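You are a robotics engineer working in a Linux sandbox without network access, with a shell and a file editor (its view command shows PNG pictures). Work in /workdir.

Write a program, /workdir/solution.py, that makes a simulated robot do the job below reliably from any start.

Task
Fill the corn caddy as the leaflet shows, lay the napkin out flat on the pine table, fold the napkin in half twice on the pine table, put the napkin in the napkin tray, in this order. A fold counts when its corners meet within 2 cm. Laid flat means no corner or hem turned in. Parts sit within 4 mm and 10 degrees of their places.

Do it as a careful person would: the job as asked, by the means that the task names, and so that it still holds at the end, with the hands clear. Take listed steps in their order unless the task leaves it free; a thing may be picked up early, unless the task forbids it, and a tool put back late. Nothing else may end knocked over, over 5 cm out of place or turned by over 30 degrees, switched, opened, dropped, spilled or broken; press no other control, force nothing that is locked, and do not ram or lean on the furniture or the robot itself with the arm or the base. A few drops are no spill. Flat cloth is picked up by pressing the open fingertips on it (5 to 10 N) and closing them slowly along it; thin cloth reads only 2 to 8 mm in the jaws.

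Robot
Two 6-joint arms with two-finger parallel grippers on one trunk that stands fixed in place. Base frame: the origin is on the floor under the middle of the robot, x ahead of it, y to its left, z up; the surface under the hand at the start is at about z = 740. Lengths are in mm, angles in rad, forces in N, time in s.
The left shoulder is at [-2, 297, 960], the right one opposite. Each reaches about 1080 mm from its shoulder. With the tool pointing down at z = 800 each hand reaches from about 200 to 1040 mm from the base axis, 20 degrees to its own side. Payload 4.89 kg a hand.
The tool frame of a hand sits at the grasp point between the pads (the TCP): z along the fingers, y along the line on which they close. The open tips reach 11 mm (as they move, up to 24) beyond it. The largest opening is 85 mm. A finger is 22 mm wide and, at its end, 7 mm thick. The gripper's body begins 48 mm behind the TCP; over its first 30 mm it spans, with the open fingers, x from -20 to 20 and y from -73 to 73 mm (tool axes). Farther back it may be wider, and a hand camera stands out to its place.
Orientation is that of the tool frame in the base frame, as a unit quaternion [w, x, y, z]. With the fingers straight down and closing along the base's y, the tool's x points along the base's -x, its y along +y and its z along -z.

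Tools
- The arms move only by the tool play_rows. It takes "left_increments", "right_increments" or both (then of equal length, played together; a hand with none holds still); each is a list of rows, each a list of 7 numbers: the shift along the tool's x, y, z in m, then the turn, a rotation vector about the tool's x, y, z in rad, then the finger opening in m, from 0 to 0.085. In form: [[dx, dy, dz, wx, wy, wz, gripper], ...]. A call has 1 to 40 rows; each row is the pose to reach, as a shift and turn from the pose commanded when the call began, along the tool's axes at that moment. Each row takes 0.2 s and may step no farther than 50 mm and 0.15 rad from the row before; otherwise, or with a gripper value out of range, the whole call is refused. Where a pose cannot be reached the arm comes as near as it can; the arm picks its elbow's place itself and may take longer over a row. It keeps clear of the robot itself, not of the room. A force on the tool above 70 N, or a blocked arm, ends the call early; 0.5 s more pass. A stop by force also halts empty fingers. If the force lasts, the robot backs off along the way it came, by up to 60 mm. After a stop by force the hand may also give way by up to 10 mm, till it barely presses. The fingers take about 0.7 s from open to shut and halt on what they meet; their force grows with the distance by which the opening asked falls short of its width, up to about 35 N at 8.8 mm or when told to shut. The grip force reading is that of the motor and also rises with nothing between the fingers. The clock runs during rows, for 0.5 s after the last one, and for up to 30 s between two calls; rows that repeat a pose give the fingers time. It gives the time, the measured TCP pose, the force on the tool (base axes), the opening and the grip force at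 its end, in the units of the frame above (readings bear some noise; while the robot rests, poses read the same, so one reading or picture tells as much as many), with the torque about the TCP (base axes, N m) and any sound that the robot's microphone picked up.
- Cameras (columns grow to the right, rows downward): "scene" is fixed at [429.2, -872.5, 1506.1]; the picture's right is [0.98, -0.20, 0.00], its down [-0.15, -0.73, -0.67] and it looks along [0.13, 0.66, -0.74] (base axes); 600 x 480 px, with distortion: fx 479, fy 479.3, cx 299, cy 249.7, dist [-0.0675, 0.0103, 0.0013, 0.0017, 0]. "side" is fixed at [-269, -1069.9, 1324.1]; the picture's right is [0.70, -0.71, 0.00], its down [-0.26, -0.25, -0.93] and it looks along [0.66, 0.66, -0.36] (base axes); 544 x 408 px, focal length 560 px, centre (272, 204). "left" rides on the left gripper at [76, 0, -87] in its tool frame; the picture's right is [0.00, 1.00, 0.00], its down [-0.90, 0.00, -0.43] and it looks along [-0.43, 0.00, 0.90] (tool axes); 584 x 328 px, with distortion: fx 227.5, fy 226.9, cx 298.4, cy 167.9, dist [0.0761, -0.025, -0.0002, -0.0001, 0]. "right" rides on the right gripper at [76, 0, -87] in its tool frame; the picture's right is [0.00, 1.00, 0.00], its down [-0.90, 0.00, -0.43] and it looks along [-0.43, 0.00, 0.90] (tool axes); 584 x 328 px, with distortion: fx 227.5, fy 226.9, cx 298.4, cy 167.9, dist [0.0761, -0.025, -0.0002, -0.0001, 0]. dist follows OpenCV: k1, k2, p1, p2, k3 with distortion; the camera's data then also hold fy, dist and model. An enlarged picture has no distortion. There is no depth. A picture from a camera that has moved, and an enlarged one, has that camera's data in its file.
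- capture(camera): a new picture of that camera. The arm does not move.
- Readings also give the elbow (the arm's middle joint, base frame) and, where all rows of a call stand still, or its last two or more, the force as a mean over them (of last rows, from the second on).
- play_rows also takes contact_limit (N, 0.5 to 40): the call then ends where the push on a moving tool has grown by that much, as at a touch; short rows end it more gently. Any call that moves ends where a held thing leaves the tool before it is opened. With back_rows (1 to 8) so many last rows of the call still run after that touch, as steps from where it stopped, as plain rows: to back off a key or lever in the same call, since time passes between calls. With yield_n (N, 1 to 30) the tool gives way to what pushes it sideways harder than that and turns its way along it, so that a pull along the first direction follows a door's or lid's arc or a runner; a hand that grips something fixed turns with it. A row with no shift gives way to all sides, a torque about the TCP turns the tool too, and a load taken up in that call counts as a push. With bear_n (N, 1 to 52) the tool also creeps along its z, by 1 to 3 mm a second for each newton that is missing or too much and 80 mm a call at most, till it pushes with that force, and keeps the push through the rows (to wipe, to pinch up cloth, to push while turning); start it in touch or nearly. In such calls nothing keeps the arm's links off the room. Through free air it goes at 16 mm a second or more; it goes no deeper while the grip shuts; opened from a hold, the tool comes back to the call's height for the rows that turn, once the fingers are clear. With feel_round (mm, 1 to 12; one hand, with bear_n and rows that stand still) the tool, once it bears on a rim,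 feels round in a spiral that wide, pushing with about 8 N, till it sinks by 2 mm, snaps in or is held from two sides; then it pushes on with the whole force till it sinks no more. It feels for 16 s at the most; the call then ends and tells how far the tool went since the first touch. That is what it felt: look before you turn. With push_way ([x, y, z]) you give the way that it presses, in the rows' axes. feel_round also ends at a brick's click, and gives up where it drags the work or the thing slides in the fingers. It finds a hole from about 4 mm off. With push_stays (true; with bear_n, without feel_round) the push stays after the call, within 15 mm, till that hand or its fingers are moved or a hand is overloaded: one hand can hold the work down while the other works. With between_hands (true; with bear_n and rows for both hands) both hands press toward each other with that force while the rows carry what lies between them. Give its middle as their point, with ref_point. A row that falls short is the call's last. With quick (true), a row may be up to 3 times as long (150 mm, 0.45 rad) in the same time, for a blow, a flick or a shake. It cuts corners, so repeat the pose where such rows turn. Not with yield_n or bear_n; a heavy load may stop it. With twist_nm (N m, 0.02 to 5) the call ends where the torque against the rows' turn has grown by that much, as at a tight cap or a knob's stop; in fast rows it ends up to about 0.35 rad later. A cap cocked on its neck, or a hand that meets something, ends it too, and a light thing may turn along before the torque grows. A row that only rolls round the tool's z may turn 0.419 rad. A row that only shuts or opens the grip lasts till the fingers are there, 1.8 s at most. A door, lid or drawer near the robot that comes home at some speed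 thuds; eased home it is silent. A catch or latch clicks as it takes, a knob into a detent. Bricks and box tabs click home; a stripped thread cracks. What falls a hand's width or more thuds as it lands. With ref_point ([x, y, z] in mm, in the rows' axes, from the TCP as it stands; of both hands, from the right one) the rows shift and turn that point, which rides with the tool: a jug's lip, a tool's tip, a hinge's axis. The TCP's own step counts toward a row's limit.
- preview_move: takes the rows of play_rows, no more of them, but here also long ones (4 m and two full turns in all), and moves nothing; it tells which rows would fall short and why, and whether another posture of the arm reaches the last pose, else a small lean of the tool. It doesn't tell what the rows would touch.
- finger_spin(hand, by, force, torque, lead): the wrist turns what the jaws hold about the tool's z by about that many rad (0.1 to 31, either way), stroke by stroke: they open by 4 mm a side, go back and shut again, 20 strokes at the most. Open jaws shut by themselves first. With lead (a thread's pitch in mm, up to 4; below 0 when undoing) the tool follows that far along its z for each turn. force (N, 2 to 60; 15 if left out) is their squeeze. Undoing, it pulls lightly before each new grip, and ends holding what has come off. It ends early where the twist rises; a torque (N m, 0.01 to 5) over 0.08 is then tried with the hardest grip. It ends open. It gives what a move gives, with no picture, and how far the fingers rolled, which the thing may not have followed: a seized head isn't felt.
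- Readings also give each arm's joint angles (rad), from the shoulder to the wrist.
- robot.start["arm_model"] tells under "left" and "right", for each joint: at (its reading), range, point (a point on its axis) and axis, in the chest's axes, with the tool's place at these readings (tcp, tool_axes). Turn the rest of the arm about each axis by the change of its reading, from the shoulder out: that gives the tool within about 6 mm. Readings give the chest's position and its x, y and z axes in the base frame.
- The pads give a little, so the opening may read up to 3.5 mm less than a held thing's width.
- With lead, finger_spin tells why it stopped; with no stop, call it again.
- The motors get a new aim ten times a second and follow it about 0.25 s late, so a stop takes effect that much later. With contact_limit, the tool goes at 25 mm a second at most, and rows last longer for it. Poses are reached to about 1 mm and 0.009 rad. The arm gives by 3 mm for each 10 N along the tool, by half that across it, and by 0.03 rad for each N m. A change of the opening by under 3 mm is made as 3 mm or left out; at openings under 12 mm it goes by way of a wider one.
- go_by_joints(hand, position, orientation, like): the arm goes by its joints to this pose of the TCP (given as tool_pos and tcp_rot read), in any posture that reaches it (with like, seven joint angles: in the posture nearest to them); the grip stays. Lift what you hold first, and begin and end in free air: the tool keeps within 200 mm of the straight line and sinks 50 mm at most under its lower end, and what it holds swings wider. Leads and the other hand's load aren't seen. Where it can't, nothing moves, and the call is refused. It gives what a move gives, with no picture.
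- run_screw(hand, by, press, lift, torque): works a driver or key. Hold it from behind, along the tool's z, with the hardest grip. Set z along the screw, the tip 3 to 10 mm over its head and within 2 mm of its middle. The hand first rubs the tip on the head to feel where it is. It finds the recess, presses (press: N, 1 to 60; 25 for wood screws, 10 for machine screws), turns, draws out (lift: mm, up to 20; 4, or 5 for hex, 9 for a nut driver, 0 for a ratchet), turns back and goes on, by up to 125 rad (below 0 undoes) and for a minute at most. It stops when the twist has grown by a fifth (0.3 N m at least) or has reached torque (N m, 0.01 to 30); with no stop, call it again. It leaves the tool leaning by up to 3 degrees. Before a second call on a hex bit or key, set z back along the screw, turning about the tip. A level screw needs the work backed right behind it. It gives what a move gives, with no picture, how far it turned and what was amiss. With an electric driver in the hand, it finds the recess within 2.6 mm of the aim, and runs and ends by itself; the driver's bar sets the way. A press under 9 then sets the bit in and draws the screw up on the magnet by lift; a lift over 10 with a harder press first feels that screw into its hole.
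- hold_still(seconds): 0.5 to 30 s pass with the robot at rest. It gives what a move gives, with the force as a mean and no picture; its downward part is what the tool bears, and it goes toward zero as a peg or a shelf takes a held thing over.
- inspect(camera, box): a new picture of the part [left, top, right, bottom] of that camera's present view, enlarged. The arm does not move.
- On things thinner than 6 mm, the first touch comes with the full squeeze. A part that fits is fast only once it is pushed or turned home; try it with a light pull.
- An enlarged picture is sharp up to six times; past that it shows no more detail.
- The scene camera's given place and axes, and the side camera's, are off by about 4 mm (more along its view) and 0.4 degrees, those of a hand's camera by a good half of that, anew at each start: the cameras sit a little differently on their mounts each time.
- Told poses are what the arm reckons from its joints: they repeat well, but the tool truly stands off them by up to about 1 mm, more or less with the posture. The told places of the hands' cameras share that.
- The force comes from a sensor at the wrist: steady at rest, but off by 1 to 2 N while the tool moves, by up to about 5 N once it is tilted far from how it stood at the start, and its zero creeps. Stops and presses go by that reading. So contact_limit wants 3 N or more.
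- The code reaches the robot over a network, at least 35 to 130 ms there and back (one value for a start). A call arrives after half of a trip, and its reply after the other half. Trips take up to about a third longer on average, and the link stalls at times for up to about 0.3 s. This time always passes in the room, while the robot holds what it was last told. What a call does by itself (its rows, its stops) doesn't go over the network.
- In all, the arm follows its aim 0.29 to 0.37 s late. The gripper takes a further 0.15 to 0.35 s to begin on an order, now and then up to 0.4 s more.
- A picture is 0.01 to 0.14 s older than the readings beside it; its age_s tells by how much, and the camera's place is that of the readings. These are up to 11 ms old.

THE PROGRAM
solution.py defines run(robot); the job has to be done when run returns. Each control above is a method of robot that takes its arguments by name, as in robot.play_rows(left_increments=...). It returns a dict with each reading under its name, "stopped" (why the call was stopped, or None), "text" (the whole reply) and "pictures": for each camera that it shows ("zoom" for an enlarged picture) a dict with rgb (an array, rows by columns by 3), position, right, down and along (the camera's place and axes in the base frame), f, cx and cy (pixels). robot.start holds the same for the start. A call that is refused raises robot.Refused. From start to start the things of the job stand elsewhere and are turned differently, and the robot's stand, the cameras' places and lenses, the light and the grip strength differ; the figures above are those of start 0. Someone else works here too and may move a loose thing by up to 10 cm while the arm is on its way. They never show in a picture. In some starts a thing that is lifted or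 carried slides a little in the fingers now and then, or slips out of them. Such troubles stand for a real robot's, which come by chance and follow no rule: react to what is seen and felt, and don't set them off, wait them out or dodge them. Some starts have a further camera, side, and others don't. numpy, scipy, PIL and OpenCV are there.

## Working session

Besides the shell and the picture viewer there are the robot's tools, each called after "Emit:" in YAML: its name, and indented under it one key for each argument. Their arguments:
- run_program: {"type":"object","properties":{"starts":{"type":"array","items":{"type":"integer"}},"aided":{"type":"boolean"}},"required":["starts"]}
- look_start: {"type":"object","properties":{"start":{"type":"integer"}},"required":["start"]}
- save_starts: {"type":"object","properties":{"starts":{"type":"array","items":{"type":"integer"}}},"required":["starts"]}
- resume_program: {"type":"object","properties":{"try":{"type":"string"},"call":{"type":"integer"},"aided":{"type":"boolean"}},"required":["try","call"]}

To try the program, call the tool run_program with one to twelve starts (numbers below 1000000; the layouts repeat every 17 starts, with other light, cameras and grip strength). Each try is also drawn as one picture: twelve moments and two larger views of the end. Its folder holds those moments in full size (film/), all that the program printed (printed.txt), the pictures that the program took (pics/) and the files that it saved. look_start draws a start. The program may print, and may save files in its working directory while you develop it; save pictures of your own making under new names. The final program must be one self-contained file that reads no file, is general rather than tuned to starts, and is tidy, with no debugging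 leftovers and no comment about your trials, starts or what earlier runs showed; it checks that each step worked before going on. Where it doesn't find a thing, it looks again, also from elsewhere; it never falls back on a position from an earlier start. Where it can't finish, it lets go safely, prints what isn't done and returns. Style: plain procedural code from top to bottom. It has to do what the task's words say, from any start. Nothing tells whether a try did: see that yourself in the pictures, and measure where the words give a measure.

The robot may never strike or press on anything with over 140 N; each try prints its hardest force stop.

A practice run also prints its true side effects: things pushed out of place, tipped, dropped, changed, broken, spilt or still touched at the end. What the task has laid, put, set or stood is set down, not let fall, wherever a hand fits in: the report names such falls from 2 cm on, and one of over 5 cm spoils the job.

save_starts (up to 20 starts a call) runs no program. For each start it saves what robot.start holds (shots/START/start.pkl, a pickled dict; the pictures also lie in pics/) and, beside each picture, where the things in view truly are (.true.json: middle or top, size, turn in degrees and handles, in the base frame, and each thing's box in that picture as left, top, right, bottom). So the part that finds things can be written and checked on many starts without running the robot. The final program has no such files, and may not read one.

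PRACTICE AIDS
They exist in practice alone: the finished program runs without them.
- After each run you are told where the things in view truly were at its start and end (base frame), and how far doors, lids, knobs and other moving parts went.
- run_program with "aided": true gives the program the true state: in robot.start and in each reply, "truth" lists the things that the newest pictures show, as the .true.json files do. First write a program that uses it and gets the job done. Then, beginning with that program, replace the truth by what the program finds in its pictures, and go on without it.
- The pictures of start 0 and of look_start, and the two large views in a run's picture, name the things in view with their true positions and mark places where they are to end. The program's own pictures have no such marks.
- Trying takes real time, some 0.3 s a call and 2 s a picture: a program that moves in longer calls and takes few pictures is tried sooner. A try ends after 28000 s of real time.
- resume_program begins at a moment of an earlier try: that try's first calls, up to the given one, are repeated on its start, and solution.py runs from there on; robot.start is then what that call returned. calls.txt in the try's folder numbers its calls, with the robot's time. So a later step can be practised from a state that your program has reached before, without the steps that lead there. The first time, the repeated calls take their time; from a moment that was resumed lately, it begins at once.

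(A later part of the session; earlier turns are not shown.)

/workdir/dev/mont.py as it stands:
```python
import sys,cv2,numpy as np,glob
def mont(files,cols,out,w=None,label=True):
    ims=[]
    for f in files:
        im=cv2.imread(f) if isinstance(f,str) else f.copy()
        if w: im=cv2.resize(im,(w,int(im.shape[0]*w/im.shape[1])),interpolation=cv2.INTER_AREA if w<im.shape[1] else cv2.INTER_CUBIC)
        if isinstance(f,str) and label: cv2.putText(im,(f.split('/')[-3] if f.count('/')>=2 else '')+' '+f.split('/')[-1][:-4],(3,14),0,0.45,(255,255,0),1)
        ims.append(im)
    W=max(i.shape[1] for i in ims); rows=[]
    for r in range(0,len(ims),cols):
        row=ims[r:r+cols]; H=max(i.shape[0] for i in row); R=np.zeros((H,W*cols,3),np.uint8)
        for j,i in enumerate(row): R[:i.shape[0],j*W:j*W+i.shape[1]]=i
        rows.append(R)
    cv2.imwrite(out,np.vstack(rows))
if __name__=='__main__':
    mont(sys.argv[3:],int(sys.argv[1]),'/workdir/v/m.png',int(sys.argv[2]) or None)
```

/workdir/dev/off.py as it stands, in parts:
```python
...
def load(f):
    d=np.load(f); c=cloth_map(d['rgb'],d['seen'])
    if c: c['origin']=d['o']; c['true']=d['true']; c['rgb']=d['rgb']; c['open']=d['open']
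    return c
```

View /workdir/v/m.png

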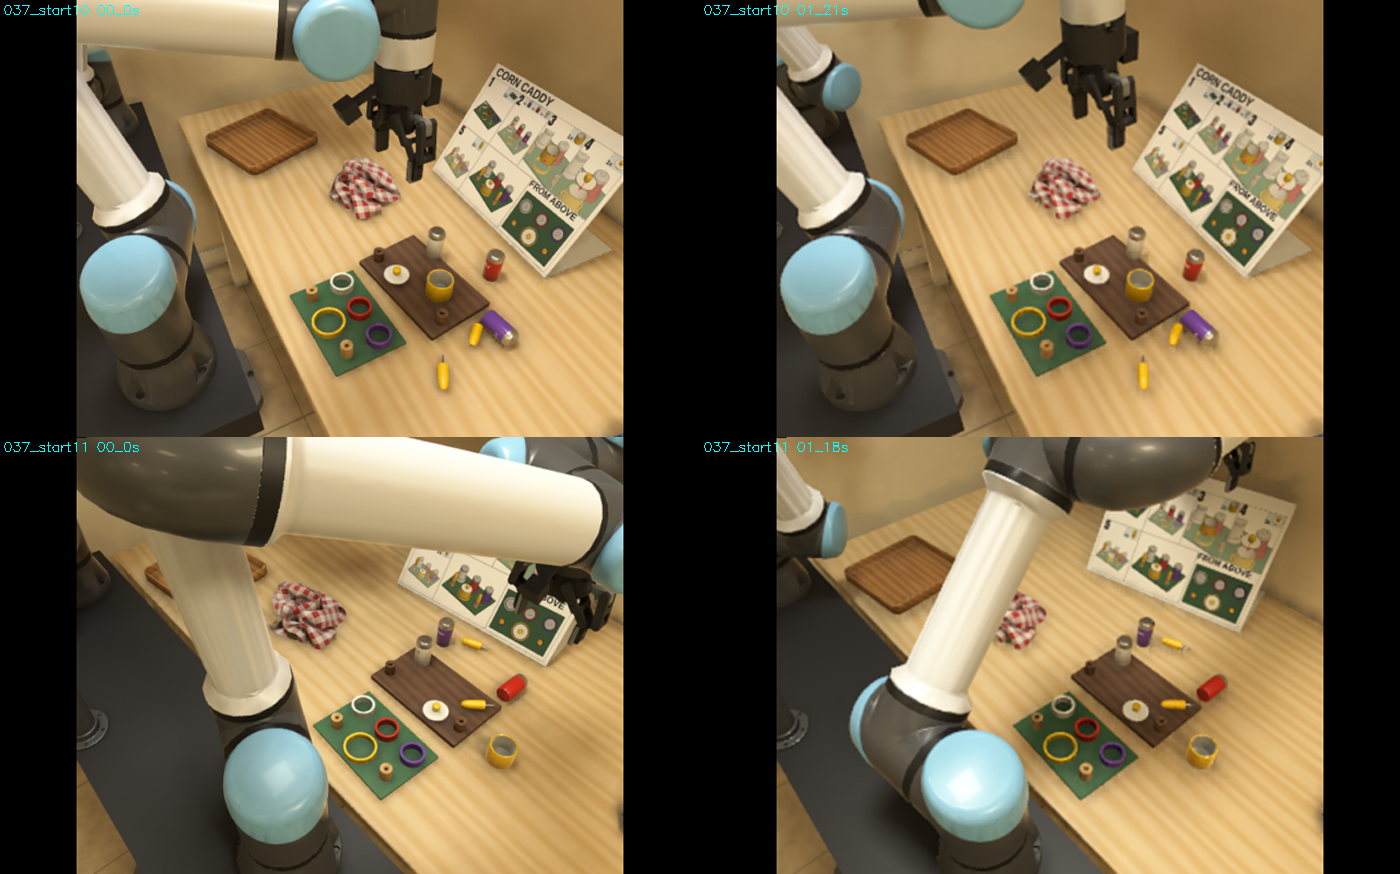

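```bash
cd /workdir; head -12 runs/037_start11/log.txt; head -30 runs/037_start11/calls.txt | cut -c1-260; cat src/35_survey.py
```

```text
7.8 stopped play_rows stopped in row 3 (right hand): the force on the tool passed its limit at 78 N (the reading
12.1 calib [1.4 0.4 7.3] [ 0.12 -0.43 -0.49] [0.1  1.01 0.16 0.36 0.13 0.44 0.12 0.51]
29.0 calib [ 0.6  1.1 -1.4] [ 0.04 -0.05  0.28] [0.87 0.35 0.82 0.12 0.86 0.05 0.84 0.17]
45.4 tray [347. 338.] met 0.63 [-1.6  3.3] lane [434.  -1.] width 419
47.3 VIEW 1=0.24    real 92
47.3 PASS (array([-1. , -0.2]), False, True)
58.9 pinch 44 9 [[460,144,766],[493,-4,769]] [5.3, 3.1]
63.3 stopped play_rows stopped in row 1 (left hand): the force on the tool changed by as much as was asked; the c
73.0 VIEW 2=0.49    real 223
73.0 PASS (array([0.9, 0.4]), False, False)
84.2 pinch 40 9 [[346,53,765],[410,-111,766]] [1.9, 4.0]
85.7 stopped play_rows stopped in row 5 (right hand): the held thing left the tool; the commanded pose is now the
1 2.0 s play_rows
2 3.0 s play_rows
3 3.1 s capture
4 6.5 s play_rows
5 6.6 s inspect
6 7.8 s play_rows
7 7.8 s inspect
8 9.9 s play_rows
9 10.0 s inspect
10 12.1 s play_rows
11 12.2 s inspect
12 15.7 s play_rows
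13 15.7 s capture
14 17.7 s play_rows
15 17.7 s capture
16 20.6 s play_rows
17 20.6 s capture
18 23.3 s play_rows
19 23.4 s inspect
20 24.7 s play_rows
21 24.7 s inspect
22 26.8 s play_rows
23 26.9 s inspect
24 29.0 s play_rows
25 29.1 s inspect
26 32.5 s play_rows
27 32.6 s capture
28 32.7 s inspect
29 34.9 s play_rows
30 34.9 s capture


# ---------------------------------------------------------------- surveying the table

CRUISE = 892.0                      # TCP height at which the hand and its load clear everything on the table
MOST_YAW = 135                      # the right wrist's safe range either way


def yaw_of(R):
    return wrap(heading(R[:, 1]) - 90)


def route(p, R, opening=None):
    """The right hand's way to above `p` at cruising height, with the wrist turning through the middle of its range."""
    p0, R0 = pose('right')
    legs = [{'right': (at_height(p0, CRUISE),)}] if p0[2] < CRUISE - 8 else []
    if abs(yaw_of(R) - yaw_of(R0)) > 60 or dist(p, p0) > 250:
        between = (p0 + p) / 2
        out = between[:2] - ARM_AXIS['right']
        legs.append({'right': (at_height(ARM_AXIS['right'] + unit(out) * max(dist(out, 0), 310), max(between[2], CRUISE)),
                               down((yaw_of(R) + yaw_of(R0)) / 2))})
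    return legs + [{'right': (at_height(p, max(p[2], CRUISE - 8)), R, opening)}, {'right': ()}]


def reachable(p, R):
    out = dist((p - 242 * R[:, 2])[:2], ARM_AXIS['right'])
    return abs(yaw_of(R)) <= MOST_YAW and 215 < out < 860 and (out > 370 or playable(route(p, R) + [{'right': (p,)}]))


def aim_at(target, yaw, back, height, tilt=0):
    """Holds the right hand's camera `height` above the table and `back` from the target, looking along `yaw`."""
    R = down(yaw, tilt)
    hurry(route(at_height(target[:2] - back * towards(yaw), TABLE + height) - R @ (76, 0, -87), R, 85))


def find_caddy():
    """Looks for the caddy from above, first where it was last seen."""
    last = [state['caddy']['p'][:2]] if 'caddy' in state else []
    for spot in last + [pose('right')[0][:2], (450, -380), (500, -100), (500, -650), (750, -380)]:
        aim_at(np.maximum(spot, (400, -700)), 0, 70, 400)
        pic = photo()
        caddy = find_base('caddy', [pic], pic['position'], 350)
        if caddy:
            state['caddy'] = caddy
            return True
    return False


def calibrate():
    """Finds the error of the right camera's mount from four views of the caddy."""
    caddy, pics = state['caddy'], []
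    for yaw, back, height, tilt in ((100, 260, 330, 20), (100, 70, 270, 0), (0, 60, 270, 0), (-100, 70, 270, 0)):
        aim_at(caddy['p'], yaw, back, height, tilt)
        pics.append(photo(surround([caddy], 22)))
    caddy, error = find_base('caddy', pics, caddy['p'], 150) or caddy, state['mount']['right']
    stiffness = 1 / np.array([20, 20, 0.1, 0.001, 0.001, 0.1, 3, 3, 4, 0.008, 0.008, 0.008]) ** 2
    for reach in (10, 6, 3, 2, 1.5):
        found = [edges_near(caddy, mount(pic, error), reach, []) for pic in pics]
        if not all(found):
            return False
        slopes = [np.c_[lever(f, middle(caddy), np.eye(3)), -lever(f, pic['position'], pic['tool'][1])] for f, pic in zip(found, pics)]
        x = match_edges(found, slopes, stiffness, np.r_[0, 0, TABLE - caddy['p'][2], 0, 0, 0, -error], reach)[0]
        caddy, error = nudged(caddy, x, middle(caddy), np.eye(3)), error + x[6:]
    views = [fit(caddy, [mount(pic, error)], FLAT, (2,)) for pic in pics]
    log('calib', error[:3].round(1), np.degrees(error[3:]).round(2), np.round([(v['met'], dist(v['p'], caddy['p'])) for v in views], 2).ravel())  #dev
    if any(view['met'] < 0.45 or dist(view['p'], caddy['p']) > 1 for view in views):
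        return False
    state['mount']['right'], state['caddy'] = error, thing('caddy', at_height(caddy['p'], TABLE), turned(UP, heading(caddy['R'][:, 0])))
    return True


def seat_of(k):
    return thing(SEATS[k][0], placed(state['caddy'], SEATS[k][1]), np.eye(3))


def known_things(but=None):
    loose = [item for item in state['loose'] if item is not but]
    return [state['caddy'], *state['board'], *[seat_of(k) for k in state['seated']], *loose]


def table_edge(pics):
    """The x of the table's edge next to the robot: the first long step to darker on the way from the caddy."""
    steps = []
    for pic in pics:
        rgb, seen, origin = top_map(pic, state['caddy']['p'], 300, TABLE - 1)
        light = smooth(np.log(rgb.mean(2) + 6), 2)
        usable = ~grow(~seen | (light < np.percentile(light[seen], 80) - 1.3), 8)
        steps.append(np.where(usable, np.gradient(light, axis=1), 0)[np.r_[:170, 430:600], :290])
    step = np.percentile(np.vstack(steps), 85, axis=0)
    peaks = np.flatnonzero((step == ndimage.maximum_filter1d(step, 15)) & (step >= min(0.022, step.max())))
    return origin[0] + peaks[-1]


def covered_cells(pics, known):
    """The cells of the table where no picture shows bare pine or a known thing."""
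    X, Y = np.meshgrid(np.arange(240), np.arange(350))
    cells = np.dstack([CORNER + (np.dstack([X, Y]) + 0.5) * CELL, np.full(X.shape, TABLE + 2)])
    covered = cells[..., 0] > state['edge'] + 15
    for pic in pics:
        other = pic['shades'][..., SHADES.index('wood')] < 0.4
        for item in known:
            other &= ~silhouette(pic, item)
        seen = (unit(cells - pic['position']) @ pic['along'] > 0.58) & in_view(pic, cells.reshape(-1, 3)).reshape(X.shape)
        covered &= cv2.morphologyEx(np.uint8(sample(other, project(pic, cells)) | ~seen), cv2.MORPH_CLOSE, disc(2)) > 0
    return cv2.morphologyEx(np.uint8(covered), cv2.MORPH_OPEN, disc(2))


def survey(shift=(0, 0)):
    """Looks the caddy and the table behind it over from three sides and notes what is where."""
    centre = state['caddy']['p'] + (165 + shift[0], shift[1] - 10, 0)
    field = centre + np.array([(x, y, 20) for x in (-195, 195) for y in (-200, 200)])
    wide, close = [], []
    for yaw, back, tilt in ((-90, 300, 18), (0, 170, 6), (90, 300, 18)):
        aim_at(centre, yaw, back, 470, tilt)
        wide.append(photo())
        close.append(photo(field))
    read_survey(wide, close, centre)


def read_survey(wide, close, centre):
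    caddy = find_base('caddy', wide + close, state['caddy']['p'], 200) or state['caddy']
    board = find_base('board', wide + close, centre, 250)
    state.update(caddy=caddy, board=[board] if board else [], loose=[])
    state['edge'] = state.get('edge') or table_edge(wide)
    state['barred'] = cv2.morphologyEx(covered_cells(wide, known_things()), cv2.MORPH_OPEN, disc(9)) > 0
    state['barred'][:, int((state['edge'] + DEPTH) / CELL):] = True
    for item in known_things():
        account_for(item, close)
    open_seats = [k for k in range(len(SEATS)) if k not in state['seated']]
    for k in sorted(open_seats, key=lambda k: ['cup', 'lid', 'lavender', 'chili', 'holder', 'salt'].index(SEATS[k][0])):
        item = find_part(SEATS[k][0], close, centre, 340, known_things(), [seat_of(j) for j in open_seats if SEATS[j][0] == SEATS[k][0]])
        item = dev_check(SEATS[k][0], item)  #dev
        if item:
            state['loose'].append(item)
            account_for(item, close)
    state['covered'] = covered_cells(wide, known_things())


def relief(centre, but=None, half=330):
    """The heights of everything round `centre` at 1 mm a pixel, as they are and widened by 2, 4 and 7 mm, and their origin."""
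    origin = np.round(centre[:2]) - half
    places = origin + np.dstack(np.meshgrid(np.arange(2 * half), np.arange(2 * half)))
    top = np.float32(TABLE + np.maximum(8 * cell_at(state['covered'], places),
                                        np.minimum(2 * (places[..., 0] - state['edge'] - DEPTH), 280)))
    for item in known_things(but):
        points = placed(item, SHAPES[item['kind']]['skin'][:, :3])
        px = np.round(points[:, :2] - origin).astype(int)
        there = ((px >= 0) & (px < 2 * half)).all(1)
        np.maximum.at(top, (px[there, 1], px[there, 0]), points[there, 2] + 0.5)
    top = cv2.morphologyEx(top, cv2.MORPH_CLOSE, disc(5))
    return [top, *[cv2.dilate(top, disc(r)) for r in (2, 4, 7)]], origin


def hand_points(opening):
    """Points on the hand's surface, dense on its fingertips."""
    points = []
    for k, (low, high) in enumerate(hand_boxes(opening)):
        counts = ((high - low) / (4 if k in (0, 1, 4, 5) else 12)).astype(int) + 2
        grid = np.stack(np.meshgrid(*[np.linspace(a, b, n) for a, b, n in zip(low, high, counts)]), -1).reshape(-1, 3)
        points.append(grid[(grid[:, 2] == high[2]) | (grid[:, 0] == low[0]) | (grid[:, 0] == high[0])])
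    return np.vstack(points)


def crowding(ground, p, R, opening):
    """How badly the hand at this pose is hemmed in: 0 with room to spare, over 10 where it would touch."""
    maps, origin = ground
    key = ('hand', round(opening))
    if key not in state:
        state[key] = hand_points(opening)
    points = state[key] @ R.T + p
    depths = [(sample(heights, points[:, :2] - origin) + 0.7 - points[:, 2]).max() for heights in maps]
    return sum(weight * (np.clip(depth, 0, 2) / 2 + np.clip(depth, 0, 40) / 80) for weight, depth in zip((20, 6, 2, 0.7), depths))
```

```bash
cd /workdir; cat src/40_caddy.py; cat dev/c2.py dev/caddytools.py
```

```text
# ---------------------------------------------------------------- filling the caddy

# For each part: its width, the height on it that the fingertips reach down to when it stands, and where it is held lying.
HOLDS = {'salt': (34, 40, 45), 'chili': (34, 40, 45), 'lavender': (34, 40, 45), 'cup': (50, 19, 30), 'lid': (15, 13.5, 19),
         'holder': (17.7, 34, 42)}


def turn_onto(a, b):
    return Rotation.align_vectors([b], [a])[0].as_matrix()


def grips(item):
    """The ways to take a part, as (drawback, what can be done with it then, TCP, tool axes, its width in the jaws)."""
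    across, tips, hold = HOLDS[item['kind']]
    axis, tip = item['R'][:, 2], reach_of_tips(across)
    if axis[2] > 0.75:
        seats = [seat_of(k)['p'] for k in range(len(SEATS)) if SEATS[k][0] == item['kind']]
        lean = 0 if all(reachable(p + (tips + tip - 10) * UP, down(0)) for p in seats) else -20
        for yaw in range(-120, 121, 15):
            R = turn_onto(UP, axis) @ down(yaw, lean)
            for higher in (0, 9) if across > 20 else (0,):
                yield abs(yaw) / 200 + higher / 6, 'seat', placed(item, (0, 0, tips + higher - lean / 5)) - tip * R[:, 2], R, across
        return
    way, rise = heading(axis), np.degrees(np.arcsin(axis[2]))
    R = down(way, rise - 45)
    if abs(way) <= 110 and rise > -12:
        for depth in (14, 10, 7, 5):
            yield (7 - min(depth, 7), 'erect', placed(item, (0, 0, hold)) - R @ (-11, 0, tip) - depth * UP, R, across)
    length = 2 * SHAPES[item['kind']]['middle'][2]
    for depth in (11, 6.5, 3, -4):
        for turn in (0, 180, 15, -15, 195, 165):
            R = down(wrap(way + turn))
            for along in (-6, 3, -14):
                for aside in (0, 3, -3):
                    yield (4 + max(6.5 - depth, 0) + abs(wrap(turn, 180)) / 10 + abs(along + 6) / 15 + abs(aside) / 3, 'move',
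                           placed(item, (0, 0, hold + along)) + (tip - depth) * UP + aside * R[:, 1], R, across)
        for turn in (90, -90):
            R = down(wrap(way + turn))
            for aside in (0, 4, -4, 7, -7):
                yield (7 + 2 * max(6.5 - depth, 0) + abs(aside) / 4, 'move',
                       middle(item) + (reach_of_tips(length) - depth) * UP + aside * R[:, 0], R, length)


def best_grip(item):
    ground = relief(item['p'], item)
    best = None
    for drawback, purpose, p, R, across in sorted(grips(item), key=lambda grip: grip[0]):
        if best and drawback >= best['cost']:
            break
        for spare in (14, 8):
            failed = sum(dist(p, q) < 5 and abs(R[:, 1] @ Q[:, 1]) > 0.98 for q, Q in state['failed'])
            cost = drawback + (14 - spare) / 6 + crowding(ground, p, R, across + spare) + 3 * failed
            if (best is None or cost < best['cost']) and reachable(p, R):
                best = {'cost': cost, 'purpose': purpose, 'p': p, 'R': R, 'width': across, 'opening': across + spare}
    return best


def note(old, new):
    state['loose'] = [item for item in state['loose'] if item is not old] + ([new] if new else [])
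    return new


def examine(item, yaw):
    """Takes two close looks at a part, the last along `yaw`, and gives its exact pose, or None if it is not there."""
    pics, others = [], known_things(item)
    for view in (yaw - 75 * np.sign(yaw + 0.1), yaw):
        aim_at(middle(item), view, 105, 240)
        pics.append(photo(surround([item], 14)))
    found = rated(fit(item, pics, LOOSE, (6, 3, 1.5), others), pics, others)
    if found['met'] < 0.55 or not believable(found, others):
        for other in others:
            account_for(other, pics)
        found = find_part(item['kind'], pics, middle(item), 36, others, [found])
    met = found and min(fit(found, [pic], FLAT, (1.5,), others)['met'] for pic in pics)
    log('examine', item['kind'], found and 'met %.2f %.2f mark %.2f sunk %.2f moved %.1f ' % (found['met'], met, found['mark'], found['sunk'], dist(middle(found), middle(item))) + dev_error(found))  #dev
    return note(item, found if found and met > 0.33 and dist(middle(found), middle(item)) < 25 else None)


def sits(item, k):
    off = item['p'] - seat_of(k)['p']
    log('sits', k, off.round(1), 'tilt %.1f' % np.degrees(np.arccos(min(item['R'][2, 2], 1))))  #dev
    return dist(off[:2], 0) < 3.2 and abs(off[2]) < 3 and item['R'][2, 2] > np.cos(np.radians(8))


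def lower(p, force, step=5):
    """Takes the right hand straight to `p` until it meets something, and tells how far short it stopped."""
    glide([{'right': (p,)}], step=step, contact_limit=force)
    return pose('right')[0][2] - p[2]


def in_world(held):
    p, R = pose('right')
    return thing(held['kind'], p + R @ held['p'], R @ held['R'])


def in_tool(item):
    p, R = pose('right')
    return thing(item['kind'], R.T @ (item['p'] - p), R.T @ item['R'])


def gripping(across):
    return across - 6 < width('right') < across + 5


def let_go():
    """Opens the right hand a little, draws it back and raises it."""
    p, R = pose('right')
    glide([{'right': (None, None, min(width('right') + 12, 85)), 'rows': 2}, {'right': ()}, {'right': ()},
           {'right': (p - 28 * R[:, 2] + 8 * UP,), 'rows': 2}, {'right': (at_height(p - 28 * R[:, 2], max(CRUISE, p[2] + 36)),)}])


def pick(item, grip):
    """Takes the part and lifts it. Gives its pose in the tool frame, or None."""
    p, R = grip['p'], grip['R']
    hurry(route(p, R, grip['opening']))
    glide([{'right': (at_height(p, min(p[2] + 55, CRUISE)),)}])
    short = lower(p, 5)
    if short > 3.5:
        log('BLOCKED', short)  #dev
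        state['failed'].append((p, R))
        glide([{'right': (at_height(p, CRUISE),)}])
        return None
    if short > 0.8:
        glide([{'right': (pose('right')[0] + 0.8 * UP,)}])
    glide([{'right': (None, None, max(grip['width'] - 14, 0)), 'rows': 3}, {'right': ()}])
    held = in_tool(item)
    if grip['width'] == HOLDS[item['kind']][0]:
        held['R'] = turn_onto(held['R'][:, 2], held['R'][:, 2] * (1, 0, 1)) @ held['R']
        held['p'][1] = 0
    log('shut', width('right'), state['now']['right_gripper_force'], 'short %.1f' % short)  #dev
    lift = [{'right': (pose('right')[0] + 15 * UP,), 'rows': 2}, {'right': (at_height(p, CRUISE),)}]
    if gripping(grip['width']) and glide(lift, carrying=True) and gripping(grip['width']):
        return held
    state['failed'].append((p, R))
    let_go()
    return None


def see_held(held, pic, others=()):
    """Measures where the part sits in the fingers, also after it has slid. Gives None if it cannot be made out."""
    R, play = pic['tool'][1], (3, 0.7, 3, 1, 2.5, 1)
    item = in_world(held)
    found = fit(item, [pic], play, (4, 2, 1.5), others, R)
    if found['met'] < 0.62:
        slid = [nudged(item, np.array([x, 0, z, 0, turn, 0]), pic['tool'][0] + 14 * R[:, 2], R)
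                for x in (-8, 0, 8) for z in (-8, 0, 8, 16) for turn in (-0.6, -0.3, 0, 0.3, 0.6)]
        slid = sorted(slid, key=lambda start: -fit(start, [pic], play, (6,), others, R)['met'])[:6]
        found = max([found] + [fit(start, [pic], np.multiply(play, 2), (6, 4, 3, 1.5), others, R) for start in slid], key=lambda f: f['met'])
    if dist(found['p'], item['p']) > 3:
        found = fit(found, [pic], np.multiply(play, 3), (4, 3, 2, 1.5), others, R)
    new = in_tool(found)
    log('held met %.2f' % found['met'], (new['p'] - held['p']).round(1), 'turn %.1f' % np.degrees(np.arcsin(np.cross(held['R'][:, 2], new['R'][:, 2])[1])), dev_error(found))  #dev
    return new if found['met'] > 0.42 else None


def look_at_held(held, others=()):
    return see_held(held, photo(surround([in_world(held)], 14)), others)


def upright_with(held, yaw):
    """The tool's axes that stand the held part upright."""
    return turn_onto(down(yaw) @ held['R'][:, 2], UP) @ down(yaw)


def free_place(held, grip, old):
    """A clear spot on the table near the caddy to stand or lay the held part on: the TCP, the tool's axes and the part."""
    ground = relief(state['caddy']['p'] + (100, 0, 0), old, 520)
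    room = cv2.distanceTransform(np.uint8(ground[0][0] < TABLE + 3), cv2.DIST_L2, 5)
    spots = ground[1] + np.dstack(np.meshgrid(np.arange(100, 940, 20), np.arange(100, 940, 20))).reshape(-1, 2)
    spots = spots[(spots[:, 0] > state['edge'] + 95) & (dist(spots, ARM_AXIS['right']) > 310)]
    lack = np.clip(80 - sample(room, spots - ground[1]), 0, None)
    if grip['purpose'] == 'move':
        turn = heading(down(0) @ held['R'][:, 2])
        options = [down(wrap(way - turn)) for way in (0, 40, -40, 75, -75)]
        options = [turn_onto(R @ held['R'][:, 2], R @ held['R'][:, 2] * (1, 1, 0)) @ R for R in options]
    else:
        options = [upright_with(held, yaw) for yaw in (90, -90, 60, -60, 120, -120)]
    best = None
    for spot in spots[np.argsort(8 * lack + dist(spots, state['caddy']['p'][:2]))[:60]]:
        for R in options:
            item = resting(held['kind'], R @ held['R'], at_height(spot, TABLE))
            p = item['p'] - R @ held['p']
            cost = crowding(ground, p + 12 * UP, R, grip['opening'] + 10)
            if (best is None or cost < best[0]) and reachable(p - 4 * UP, R):
                best = cost, p, R, item
        if best and best[0] == 0:
            break
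    return best[1:]


def put_down(held, grip, old):
    """Stands or lays the held part on a clear spot, and gives where it is then."""
    p, R, item = free_place(held, grip, old)
    if not glide(route(p, R), carrying=True):
        let_go()
        return None
    if grip['purpose'] != 'move':
        held = look_at_held(held) or held
        R = upright_with(held, yaw_of(R))
        item = resting(held['kind'], R @ held['R'], at_height(middle(item), TABLE))
        p = item['p'] - R @ held['p']
    carried = glide([{'right': (p + 24 * UP, R)}], carrying=True)
    if carried:
        lower(p - 4 * UP, 4)
        log('put down short %.1f' % (pose('right')[0][2] - p[2]))  #dev
    let_go()
    return item if carried else None


def seat_pose(held, k, yaw):
    R = upright_with(held, yaw)
    return seat_of(k)['p'] - R @ held['p'], R


def see_caddy(pic, others):
    caddy = fit(state['caddy'], [pic], (3, 3, 0.5, 0.1, 0.1, 1.5), (5, 2, 1.5), others)
    log('caddy met %.2f' % caddy['met'], (caddy['p'] - state['caddy']['p']).round(1))  #dev
    if caddy['met'] < 0.42:
        return False
    state['caddy'] = thing('caddy', caddy['p'], turned(UP, heading(caddy['R'][:, 0])))
    return True


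def seat(held, k, grip, old):
    """Sets the held part into its place on the caddy. Gives where it is then, or None if that is not known."""
    depth = SEATS[k][2] - SEATS[k][1][2]
    for aside in (0, 0, 1.5, -1.5, 3, -3):
        ground = relief(state['caddy']['p'], old)
        wished = 0 if held['R'][2, 2] < -0.85 else np.sign(SEATS[k][1][0]) * 90
        poses = {yaw: seat_pose(held, k, yaw) for yaw in range(-130, 131, 10)}
        yaws = sorted(poses, key=lambda yaw: abs(yaw - wished) / 100 + crowding(ground, *poses[yaw], grip['width'] + 12))
        yaw = next((yaw for yaw in yaws if reachable(poses[yaw][0] - 3 * UP, poses[yaw][1])), yaws[0])
        if not (glide(route(*poses[yaw]), carrying=True) and gripping(grip['width'])):
            break
        others = known_things(old)[1:]
        pic = photo()
        if not see_caddy(pic, [in_world(held)] + others):
            state['caddy'] = find_base('caddy', [pic], state['caddy']['p'], 200) or state['caddy']
            continue
        held = look_at_held(held) or held
        p, R = seat_pose(held, k, yaw)
        if not glide([{'right': (p + (depth + 12) * UP, R)}, {'right': ()}], carrying=True):
            break
        pic = photo(surround([in_world(held), {**in_world(held), 'p': seat_of(k)['p']}], 20))
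        again = see_held(held, pic) or held
        held = again if dist(again['p'], held['p']) > 2.5 else held
        if not see_caddy(pic, [in_world(held)] + others):
            continue
        p, R = seat_pose(held, k, yaw)
        p = p + aside * at_height(towards(yaw), 0)
        if not glide([{'right': (p + (depth + 3) * UP, R)}, {'right': ()}], carrying=True):
            break
        short = lower(p + (depth - 5) * UP, 5, 2) + depth - 5
        if short < depth - 3.5:
            short = lower(p - 1.5 * UP, 7, 4) - 1.5
        log('seat', k, 'yaw', yaw, 'short %.1f' % short, state['now']['right_force'])  #dev
        if not gripping(grip['width']):
            break
        if short < min(depth - 3.5, 9):
            held = look_at_held(held, known_things(old)) or held
            item = in_world(held)
            off = item['p'] - seat_of(k)['p']
            if dist(off[:2], 0) < 6 and off[2] < 3.5 and item['R'][2, 2] > np.cos(np.radians(12)):
                let_go()
                return seat_of(k)
    if not gripping(grip['width']):
        let_go()
        return None
    return put_down(held, grip, old)


def handle(item, k):
    """Moves a part one step on towards its seat: onto a clear spot, upright, or into the seat. Gives where it is then."""
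    grip = best_grip(item)
    log('grip', item['kind'], grip and (grip['purpose'], round(grip['cost'], 1), round(yaw_of(grip['R'])), grip['opening']))  #dev
    held = grip and pick(item, grip)
    if not held:
        return item
    if grip['purpose'] == 'seat' or (grip['purpose'] == 'erect' and item['kind'] == 'holder'):
        return note(item, seat(held, k, grip, item))
    return note(item, put_down(held, grip, item))


def fill_one(seats):
    """Brings the part that is easiest to take into one of these seats, and tells whether it is seen to sit there."""
    item, misses = None, 0
    for attempt in range(14):
        if item is None:
            choices = [(best_grip(part), k, part) for k in seats for part in state['loose'] if part['kind'] == SEATS[k][0]]
            choices = [(grip['cost'], k, part) for grip, k, part in choices if grip]
            if not choices:
                survey([(0, 0), (0, -170), (0, 170), (-110, 0), (90, 0)][misses % 5])
                misses += 1
                continue
            _, k, item = min(choices, key=lambda choice: choice[0])
        grip = best_grip(item)
        at_seat = dist(item['p'], seat_of(k)['p']) < 5
        item = examine(item, 75 * np.sign(SEATS[k][1][0] + 1) if at_seat or not grip else np.clip(yaw_of(grip['R']), -110, 110))
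        if item and sits(item, k):
            note(item, None)
            state['seated'].append(k)
            return True
        item = item and handle(item, k)
        if item is None:
            survey()
    return False


def check_seats():
    """Looks at the caddy from two sides and keeps only those parts on the list that are seen in their seats."""
    pics = []
    for yaw in (90, -90):
        aim_at(state['caddy']['p'], yaw, 150, 300, 5)
        pics.append(photo(surround([state['caddy'], *map(seat_of, state['seated'])], 25)))
    state['caddy'] = find_base('caddy', pics, state['caddy']['p'], 200) or state['caddy']
    things, seen = known_things(), []
    for k in state['seated']:
        others = [other for other in things if other['kind'] == 'caddy' or dist(other['p'], seat_of(k)['p']) > 1]
        item = rated(fit(seat_of(k), pics, (2, 2, 1, 3, 3, 3), (4, 2), others), pics, others)
        log('check', k, 'met %.2f mark %.2f' % (item['met'], item['mark']))  #dev
        if believable(item, others) and sits(item, k):
            seen.append(k)
    state['seated'] = [k for k in state['seated'] if k in seen or (SEATS[k][0] == 'cup' and k + 1 in seen)]
    return len(state['seated']) == len(SEATS)


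def fill_caddy():
    """Fills the caddy in the leaflet's order, and tells whether every part is in its place."""
    state.update(seated=[], loose=[], board=[], failed=[])
    if not any(find_caddy() and calibrate() for attempt in range(4)):
        return False
    for attempt in range(3):
        survey()
        for step in ((0, 1, 2), (3,), (4,), (5, 6)):
            while any(k not in state['seated'] for k in step):
                if not fill_one([k for k in step if k not in state['seated']]):
                    return False
        if check_seats():
            return True
    return False
def run(robot):
    begin(robot)
    state['lenses']={h:(robot.start['pictures'][h],pose(h)) for h in HANDS}; state['mount']={h:np.zeros(6) for h in HANDS}
    try:
        hurry([{'left':([420,430,1080],down(-20),85)}])
        log('RESULT',fill_caddy(),'edge',state.get('edge'),'real',round(time.time()-state['t0']))
        aim_at(state['caddy']['p'],0,100,330); photo()
    finally:
        dev_save()
import pickle
KIND={'salt shaker':'salt','chili shaker':'chili','lavender shaker':'lavender','butter cup':'cup','butter cup lid':'lid','corn holder':'holder','corn caddy':'caddy','seasoning board':'board'}
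def dev_keep(pic):
    state.setdefault('kept',[]).append({**{k:v for k,v in pic.items()},'truth':state.get('truth'),'mount':state['mount'].copy(),'clock':state['now']['clock']})
def dev_found(kind,found): pass
def true_of(item):
    c=[t for t in state.get('truth') or [] if KIND.get(t['name'])==item['kind']]
    return min(c,key=lambda t:dist(t['centre'],middle(item))) if c else None
def dev_error(item):
    t=true_of(item)
    return '' if not t else 'ERR %s tilt %.0f/%d'%((middle(item)-t['centre']).round(1),np.degrees(np.arccos(min(1,item['R'][2,2]))),t['tilt'])
def dev_check(kind,item):
    t=item and true_of(item)
    if not item or (t and dist(t['centre'],middle(item))>5): log('DETECT',kind,item and (middle(item).round(),round(item['met'],2),round(item['like'],2)),t and t['centre'])
    return item
def dev_save():
    keep=[{k:(cv2.imencode('.png',v)[1] if k=='rgb' else v) for k,v in p.items()} for p in state.get('kept',[])]
    pickle.dump(keep,open('kept.pkl','wb'))
```

```bash
cd /workdir; grep -H "passed its limit\|blocked" runs/02[123]_start*/log.txt runs/037_start*/log.txt | cut -c1-220; head -5 runs/023_start11/log.txt; ls runs/037_start11 runs/037_start11/pics | head -80; cat runs/037_start11/printed.txt | head; python3 - <<'E'
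import json,glob
for f in sorted(glob.glob('runs/037_start11/pics/*.json'))[:12]:
    d=json.load(open(f)); print(f.split('/')[-1],d.get('position'),d.get('along'))
E
```

```text
runs/037_start10/log.txt:2.8 stopped play_rows stopped in row 6 (left hand): the arm was blocked; the commanded pose is now the measured 
runs/037_start10/log.txt:92.5 stopped play_rows stopped in row 7 (left hand): the force on the tool passed its limit at 70 N (the readings
runs/037_start10/log.txt:122.8 stopped play_rows stopped in row 9 (right hand): the force on the tool passed its limit at 70 N (the reading
runs/037_start11/log.txt:7.8 stopped play_rows stopped in row 3 (right hand): the force on the tool passed its limit at 78 N (the reading
runs/037_start11/log.txt:387.7 stopped play_rows stopped in row 10 (right hand): the force on the tool passed its limit at 70 N (the readin
runs/037_start12/log.txt:2.1 stopped play_rows stopped in row 6 (left hand): the arm was blocked (forearm on something outside); the comm
runs/037_start13/log.txt:2.2 stopped play_rows stopped in row 7 (left hand): the arm was blocked (forearm on something outside); the comm
runs/037_start14/log.txt:200.7 stopped play_rows stopped in row 9 (right hand): the force on the tool passed its limit at 70 N (the reading
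runs/037_start16/log.txt:2.2 stopped play_rows stopped in row 7 (left hand): the arm was blocked (forearm on something outside); the comm
runs/037_start2/log.txt:2.8 stopped play_rows stopped in row 6 (left hand): the arm was blocked (forearm on something outside); the comm
runs/037_start3/log.txt:2.8 stopped play_rows stopped in row 6 (left hand): the arm was blocked (forearm on something outside); the comm
runs/037_start8/log.txt:2.8 stopped play_rows stopped in row 6 (left hand): the arm was blocked (forearm on something outside); the comm
runs/037_start8/log.txt:104.8 stopped play_rows stopped in row 6 (left hand): the force on the tool passed its limit at 70 N (the readings
13.8 calib [ 1.3  0.5 -1. ] [-0.01 -0.21  0.04] [0.87 0.18 0.82 0.17 0.87 0.14 0.86 0.19]
37.5 examine salt met 0.65 0.65 mark 1.00 sunk 0.00 moved 0.3 ERR [ 0.2 -1.   1.5] tilt 0/0
37.5 sits 0 [179.3   8.6   6.5] tilt 0.1
37.5 grip salt ('seat', np.float64(0.0), 0, 48)
45.0 shut 34.1 36.2 short 0.4
runs/037_start11:
calls.txt
film
film.png
log.txt
map01.npz
map02.npz
map03.npz
map04.npz
map05.npz
map06.npz
map07.npz
map08.npz
map09.npz
map10.npz
map11.npz
map12.npz
map13.npz
map14.npz
map15.npz
map16.npz
map17.npz
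map18.npz
pics
printed.txt
solution.py

runs/037_start11/pics:
000_left.json
000_left.png
000_right.json
000_right.png
000_scene.json
000_scene.png
000_side.json
000_side.png
003_right.json
003_right.png
006_zoom.json
006_zoom.png
008_zoom.json
008_zoom.png
010_zoom.json
010_zoom.png
013_zoom.json
013_zoom.png
015_right.json
015_right.png
018_right.json
018_right.png
020_right.json
020_right.png
023_zoom.json
023_zoom.png
025_zoom.json
025_zoom.png
027_zoom.json
027_zoom.png
030_zoom.json
030_zoom.png
032_right.json
032_right.png
033_zoom.json
033_zoom.png
036_right.json
036_right.png
037_zoom.json
037_zoom.png
039_right.json
039_right.png
040_zoom.json
040_zoom.png
043_left.json
043_left.png
045_zoom.json
045_zoom.png
047_zoom.json
047_zoom.png
060_zoom.json
060_zoom.png
000_left.json [484.9, 4.1, 1151.4] [0.4298, 0.0003, -0.9029]
000_right.json [434.0, -483.2, 1116.1] [0.4304, -0.0007, -0.9026]
000_scene.json [-75.6, -694.4, 1504.6] [0.4583, 0.5148, -0.7245]
000_side.json [-75.2, -1266.7, 1233.4] [0.3854, 0.8733, -0.298]
003_right.json [439.2, -483.0, 1139.1] [0.4307, -0.0009, -0.9025]
006_zoom.json [858.7, -446.0, 1069.1] [-0.1256, 0.7016, -0.7014]
008_zoom.json [841.7, -353.3, 1078.8] [0.0075, 0.5647, -0.8252]
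010_zoom.json [753.5, -191.2, 1010.0] [0.4036, 0.0031, -0.9149]
013_zoom.json [825.0, -121.6, 1009.3] [-0.0751, -0.4258, -0.9017]
015_right.json [743.1, -188.4, 1139.1] [0.4291, -0.0059, -0.9032]
018_right.json [742.8, -196.5, 1139.8] [0.4286, 0.0052, -0.9034]
020_right.json [378.7, -380.1, 1139.1] [0.4332, -0.003, -0.9013]
```

```bash
cd /workdir; cat src/30_finding.py; python3 dev/mont.py 2 1300 runs/037_start11/pics/003_right.png runs/037_start11/pics/020_right.png runs/037_start11/pics/000_right.png runs/037_start11/pics/000_scene.png
```

```text
# ---------------------------------------------------------------- finding things

CORNER = np.array([0.0, -1050.0])   # where the maps of the table begin
CELL = 5                            # their cells' size


def cell_at(cells, places):
    return sample(cells, (places - CORNER) / CELL - 0.5)


def ramp(value, low, high):
    return np.clip((value - low) / (high - low), 0, 1)


def develop(pic):
    """Adds the picture's tones, and for each of SHADES how much each pixel looks like it, judged against the pine."""
    L = np.log(smooth(pic['rgb'], 0.6) + 6)
    tint = np.dstack([L[..., 0] - L[..., 1], L[..., 2] - L[..., 1], L[..., 1]])
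    pine = (np.abs(tint[..., :2] - (0.21, -0.4)) < (0.09, 0.13)).all(2) & (tint[..., 2] > np.percentile(tint[..., 2], 80) - 0.5)
    tint -= np.median(tint[pine], 0) if pine.mean() > 0.05 else (0.21, -0.4, 5)
    r, b, light = np.moveaxis(tint, 2, 0)
    neutral = ramp(np.abs(r + 0.55 * b), 0.14, 0.07) * ramp(b, 0.6, 0.45)
    pine = (neutral > 0.9) & (np.abs(b - 0.3 * light) < 0.14) & (light > -0.8)
    sheen, shadow = (local_mean(v, pine, min(0.06 * pic['f'], 25)) for v in (b, light))
    white = neutral * ramp(b - sheen, 0.05, 0.15)
    pic['shades'] = np.float32(np.dstack([
        ramp(b, -0.15, -0.45) * ramp(r, 0.45, 0.3), ramp(r, 0.15, 0.4) * ramp(b, 0.55, 0.4) * ramp(b + r, -0.3, 0),
        ramp(b, 0.35, 0.6) * ramp(r, -0.25, -0.1), white, np.maximum(white, neutral * ramp(light - shadow, -0.15, -0.35)),
        ramp(-r - 0.6 * b, 0.08, 0.22) * ramp(b, -0.3, -0.15),
        ramp(light, -0.3, -0.55) * ramp(r + 0.55 * b, 0.03, 0.09) * ramp(r + b, 0.55, 0.4),
        neutral * ramp(np.abs(b - sheen), 0.2, 0.12) * ramp(light, -1.1, -0.8),
        ramp(r + 0.55 * b, 0.03, 0.07) * ramp(b, 0.06, 0) * ramp(r + b, 0.3, 0.2) * ramp(light, -1.3, -1.0)]))
    pic['unexplained'] = pic['shades'].copy()
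    L = np.log(smooth(pic['rgb'], 0.6) + 14)
    pic['tones'] = 0.6 * L.mean(2, keepdims=True) + 1.6 * (L - L.mean(2, keepdims=True))
    return pic


def mount(pic, error):
    """Sets a hand camera's place and axes right by the error of its mount (shift and turn, in the tool frame)."""
    R = pic['tool'][1]
    pic['position'] = pic['told'][0] + R @ error[:3]
    pic['right'], pic['down'], pic['along'] = Rotation.from_rotvec(R @ error[3:]).apply(pic['told'][1:])
    return pic


def photo(points=None, hand='right'):
    """A picture of a hand's camera: all of it, or enlarged so that it just holds the points."""
    p, R = pose(hand)
    if points is None:
        pic = capture(hand)
    else:
        first, (p0, R0) = state['lenses'][hand]
        px = project(first, (points - p) @ R @ R0.T + p0)
        size = np.array(first['rgb'].shape[1::-1], float)
        half = size * np.clip((np.ptp(px, axis=0) / size).max(), 1 / 6, 1) / 2
        centre = np.clip((px.min(0) + px.max(0)) / 2, half, size - half)
        pic = enlarge(hand, [*(centre - half), *(centre + half)])
    pic = {**pic, 'tool': (p, R), 'opening': width(hand), 'told': np.array([pic[k] for k in ('position', 'right', 'down', 'along')], float)}
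    dev_keep(pic)  #dev
    return develop(mount(pic, state['mount'][hand]))


def surround(items, margin):
    points = np.vstack([placed(item, SHAPES[item['kind']]['spots'][:, :3]) for item in items])
    return np.vstack([points + margin * step for step in np.vstack([np.eye(3), -np.eye(3)])])


def visible_spots(item, pic, others=()):
    """The spots on the thing that the picture shows: their places, how squarely each is seen, and the shade it should have."""
    spots = SHAPES[item['kind']]['spots']
    points = placed(item, spots[:, :3])
    facing = ((spots[:, 3:6] @ item['R'].T) * unit(pic['position'] - points)).sum(1)
    use = (facing > 0.2) & in_view(pic, points) & ~hidden(points, pic['position'], [item, *others])
    return points[use], facing[use], spots[use, 7].astype(int)


def likeness(item, shifts, pics):
    """How well what is still unexplained in the pictures agrees with the thing after each of the shifts."""
    total, count = np.zeros(len(shifts)), 1e-6
    for pic in pics:
        points, facing, shade = visible_spots(item, pic)
        px = np.clip(np.round(project(pic, shifts[:, None] + points)).astype(int), 0, np.array(pic['rgb'].shape[1::-1]) - 1)
        total, count = total + pic['unexplained'][px[..., 1], px[..., 0], shade] @ facing, count + facing.sum()
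    return total / count


def silhouette(pic, item, shade=None):
    skin = SHAPES[item['kind']]['skin']
    px = np.round(project(pic, placed(item, skin[:, :3] if shade is None else skin[skin[:, 7] == shade, :3]))).astype(int)
    mask = np.zeros(pic['rgb'].shape[:2], np.uint8)
    px = px[((px >= 0) & (px < mask.shape[::-1])).all(1)]
    mask[px[:, 1], px[:, 0]] = 1
    return grow(mask, 1 + 3.5 * pic['f'] / dist(item['p'], pic['position']))


def account_for(item, pics):
    """Marks a thing that has been found as explained, so that it is not found again."""
    for pic in pics:
        for shade in set(SHAPES[item['kind']]['skin'][:, 7].astype(int)):
            pic['unexplained'][silhouette(pic, item, shade), shade] = 0


def patches(shade, pics, centre, half, heights, size, most):
    """The places where all pictures show the shade over about `size`, clearest first."""
    g = np.arange(-half, half, 3.0)
    cells = centre[:2] + np.dstack(np.meshgrid(g, g)).reshape(-1, 2)
    votes = []
    for z in heights:
        points = np.c_[cells, np.full(len(cells), z)]
        maps, views = [], []
        for pic in pics:
            px = project(pic, points)
            views.append(((px >= 0) & (px < pic['rgb'].shape[1::-1])).all(1).reshape(len(g), -1))
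            maps.append(smooth(sample(pic['unexplained'][..., SHADES.index(shade)], px).reshape(len(g), -1) * views[-1], size / 12))
        count = np.sum(views, 0)
        votes.append((np.sum(np.sqrt(maps) * views, 0) / np.maximum(count, min(len(pics), 2))) ** 2)
    vote = np.max(votes, 0) * (1 if size > 100 else ~cell_at(state['barred'], cells).reshape(len(g), -1))
    peaks = np.flatnonzero((vote == cv2.dilate(vote, disc(int(size / 4) + 1))) & (vote > 0.12))
    chosen = []
    for k in peaks[np.argsort(-vote.flat[peaks])]:
        if len(chosen) < most and all(dist(cells[k], other) > size * 0.7 for other in chosen):
            chosen.append(cells[k])
    return chosen


def resting(kind, axes, spot):
    """The thing turned by `axes`, with its middle over the spot and its lowest point level with it."""
    lowest = (SHAPES[kind]['edges'][:, :3] @ axes[2]).min()
    return thing(kind, spot - at_height(axes @ SHAPES[kind]['middle'], lowest), axes)


def search(kind, near, z, postures, span, pics):
    """The thing in each posture at its likeliest place with its middle about `near`, likeliest first."""
    g = np.linspace(-span, span, 9)
    shifts = np.dstack([*np.meshgrid(g, g), np.zeros((9, 9))]).reshape(-1, 3)
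    found = []
    for axes in postures:
        item = resting(kind, axes, at_height(near, z))
        like = likeness(item, shifts, pics)
        found.append({**item, 'p': item['p'] + shifts[like.argmax()], 'like': like.max()})
    return sorted(found, key=lambda item: -item['like'])


def rated(item, pics, others=()):
    """Adds how well the thing's colours agree with the pictures: all of them, and the one that marks it out."""
    _, facing, shade = map(np.concatenate, zip(*[visible_spots(item, pic, others) for pic in pics]))
    seen = np.vstack([sample(pic['shades'], project(pic, visible_spots(item, pic, others)[0])) for pic in pics])
    agree, vivid = seen[np.arange(len(shade)), shade], shade <= SHADES.index('purple')
    if item['kind'] == 'salt':
        mark = 1 - seen[:, :3].max(1) @ facing / (facing.sum() + 1e-6)
    else:
        mark = agree[vivid] @ facing[vivid] / (facing[vivid].sum() + 1e-6)
    like = agree @ facing / (facing.sum() + 1e-6)
    return {**item, 'like': like, 'mark': mark, 'merit': item['met'] + 0.5 * like}


LEAST_MARK = {'salt': 0.9, 'chili': 0.35, 'lavender': 0.12, 'cup': 0.5, 'lid': 0.4, 'holder': 0.72}


def believable(item, others):
    """Whether a fitted part shows its lines and its colour, and is neither sunk into something else nor out of bounds."""
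    spots = SHAPES[item['kind']]['spots']
    core = placed(item, spots[:, :3] - 3 * spots[:, 3:6])
    sunk = np.any([core[:, 2] < TABLE - 2] + [inside(other, core) for other in others], 0).mean()
    item['sunk'] = sunk  #dev
    return (item['met'] > 0.36 and item['mark'] > LEAST_MARK[item['kind']] and sunk < 0.12
            and state['edge'] - 10 < middle(item)[0] < state['edge'] + DEPTH + 5)


DEPTH = 495                         # the back of the table, from this far behind its edge, belongs to the standing leaflet
FLAT = (8, 8, 0.2, 0.05, 0.05, 6)   # the play of a thing that stands flat on the table
LOOSE = (8, 8, 4, 12, 12, 12)       # and of one that may lean


def find_base(kind, pics, centre, half):
    """Finds the caddy, the seasoning board or the tray."""
    found = []
    for near in patches({'caddy': 'green', 'board': 'brown', 'tray': 'tan'}[kind], pics, centre, half, [TABLE + 8], 170, 3):
        rough = search(kind, near, TABLE, [turned(UP, a) for a in range(0, 360, 12)], 32, pics)[0]
        for flip in (0, 180):
            close = search(kind, rough['p'][:2], TABLE, [turned(UP, flip + a) @ rough['R'] for a in range(-6, 7, 3)], 8, pics)[0]
            found.append(rated(fit(close, pics, FLAT, (9, 4, 2)), pics))
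    best = max(found, key=lambda item: item['merit'], default=None)
    return best if best and best['met'] > 0.3 and best['like'] > 0.35 else None


def support(point, bases):
    """The height of what a thing at this point rests on."""
    for base in bases:
        half = SHAPES[base['kind']]['pieces'][0]['half']
        if (np.abs((at_height(point, TABLE) - base['p']) @ base['R']) < half + 1).all():
            return TABLE + half[2] + 0.5
    return TABLE


def postures_of(tilts, step):
    return [turned(UP, a) @ turned([0, 1, 0], tilt) for tilt in tilts for a in range(0, 360, step if tilt % 180 else 360)]


def best_of(rough, pics, known):
    found = [rated(fit(item, pics, LOOSE, (7, 4, 2), known), pics, known) for item in rough]
    dev_found(rough and rough[0]['kind'], found)  #dev
    return max((item for item in found if believable(item, known)), key=lambda item: item['merit'], default=None)


def find_part(kind, pics, centre, half, known, guesses=()):
    """Finds a loose part among what is not yet accounted for: standing or lying, and failing that askew on something."""
    shade = {'salt': 'white', 'chili': 'red', 'lavender': 'purple', 'lid': 'white'}.get(kind, 'yellow')
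    bases = [item for item in known if item['kind'] in ('caddy', 'board')]
    places = patches(shade, pics, centre, half, TABLE + np.array([9, 19, 30, 42, 54]), 18 if kind == 'holder' else 30, 6)
    if kind in ('salt', 'lid'):
        places += patches({'salt': 'steel', 'lid': 'yellow'}[kind], pics, centre, half, TABLE + np.array([25, 60, 72]), 20, 4)
    rough = []
    for near in places:
        found = search(kind, near, support(near, bases), postures_of({'holder': [90], 'lid': [0]}.get(kind, [0, 90]), 20), 16, pics)
        upright = [item for item in found[2:] if item['R'][2, 2] > 0.9]
        turned_round = [item for item in found if item['R'][:, 2] @ found[0]['R'][:, 2] < -0.9][:1]
        rough += found[:2] + upright + turned_round
    enough = max([item['like'] for item in rough], default=0) * (0.3 if kind in ('salt', 'lid') else 0.6)
    best = best_of([*guesses, *[item for item in rough if item['like'] >= enough]], pics, known)
    if best and best['met'] > 0.48:
        return best
    rough = [best] if best else []
    for near in places[:2] + places[6:7]:
        found = [item for rise in (0, 12, 24, 38) for item in
                 search(kind, near, TABLE + rise, postures_of([0, 25, 50, 75, 100, 150, 180], 40), 20, pics)]
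        rough += sorted(found, key=lambda item: -item['like'])[:6]
    return best_of(rough, pics, known)
```

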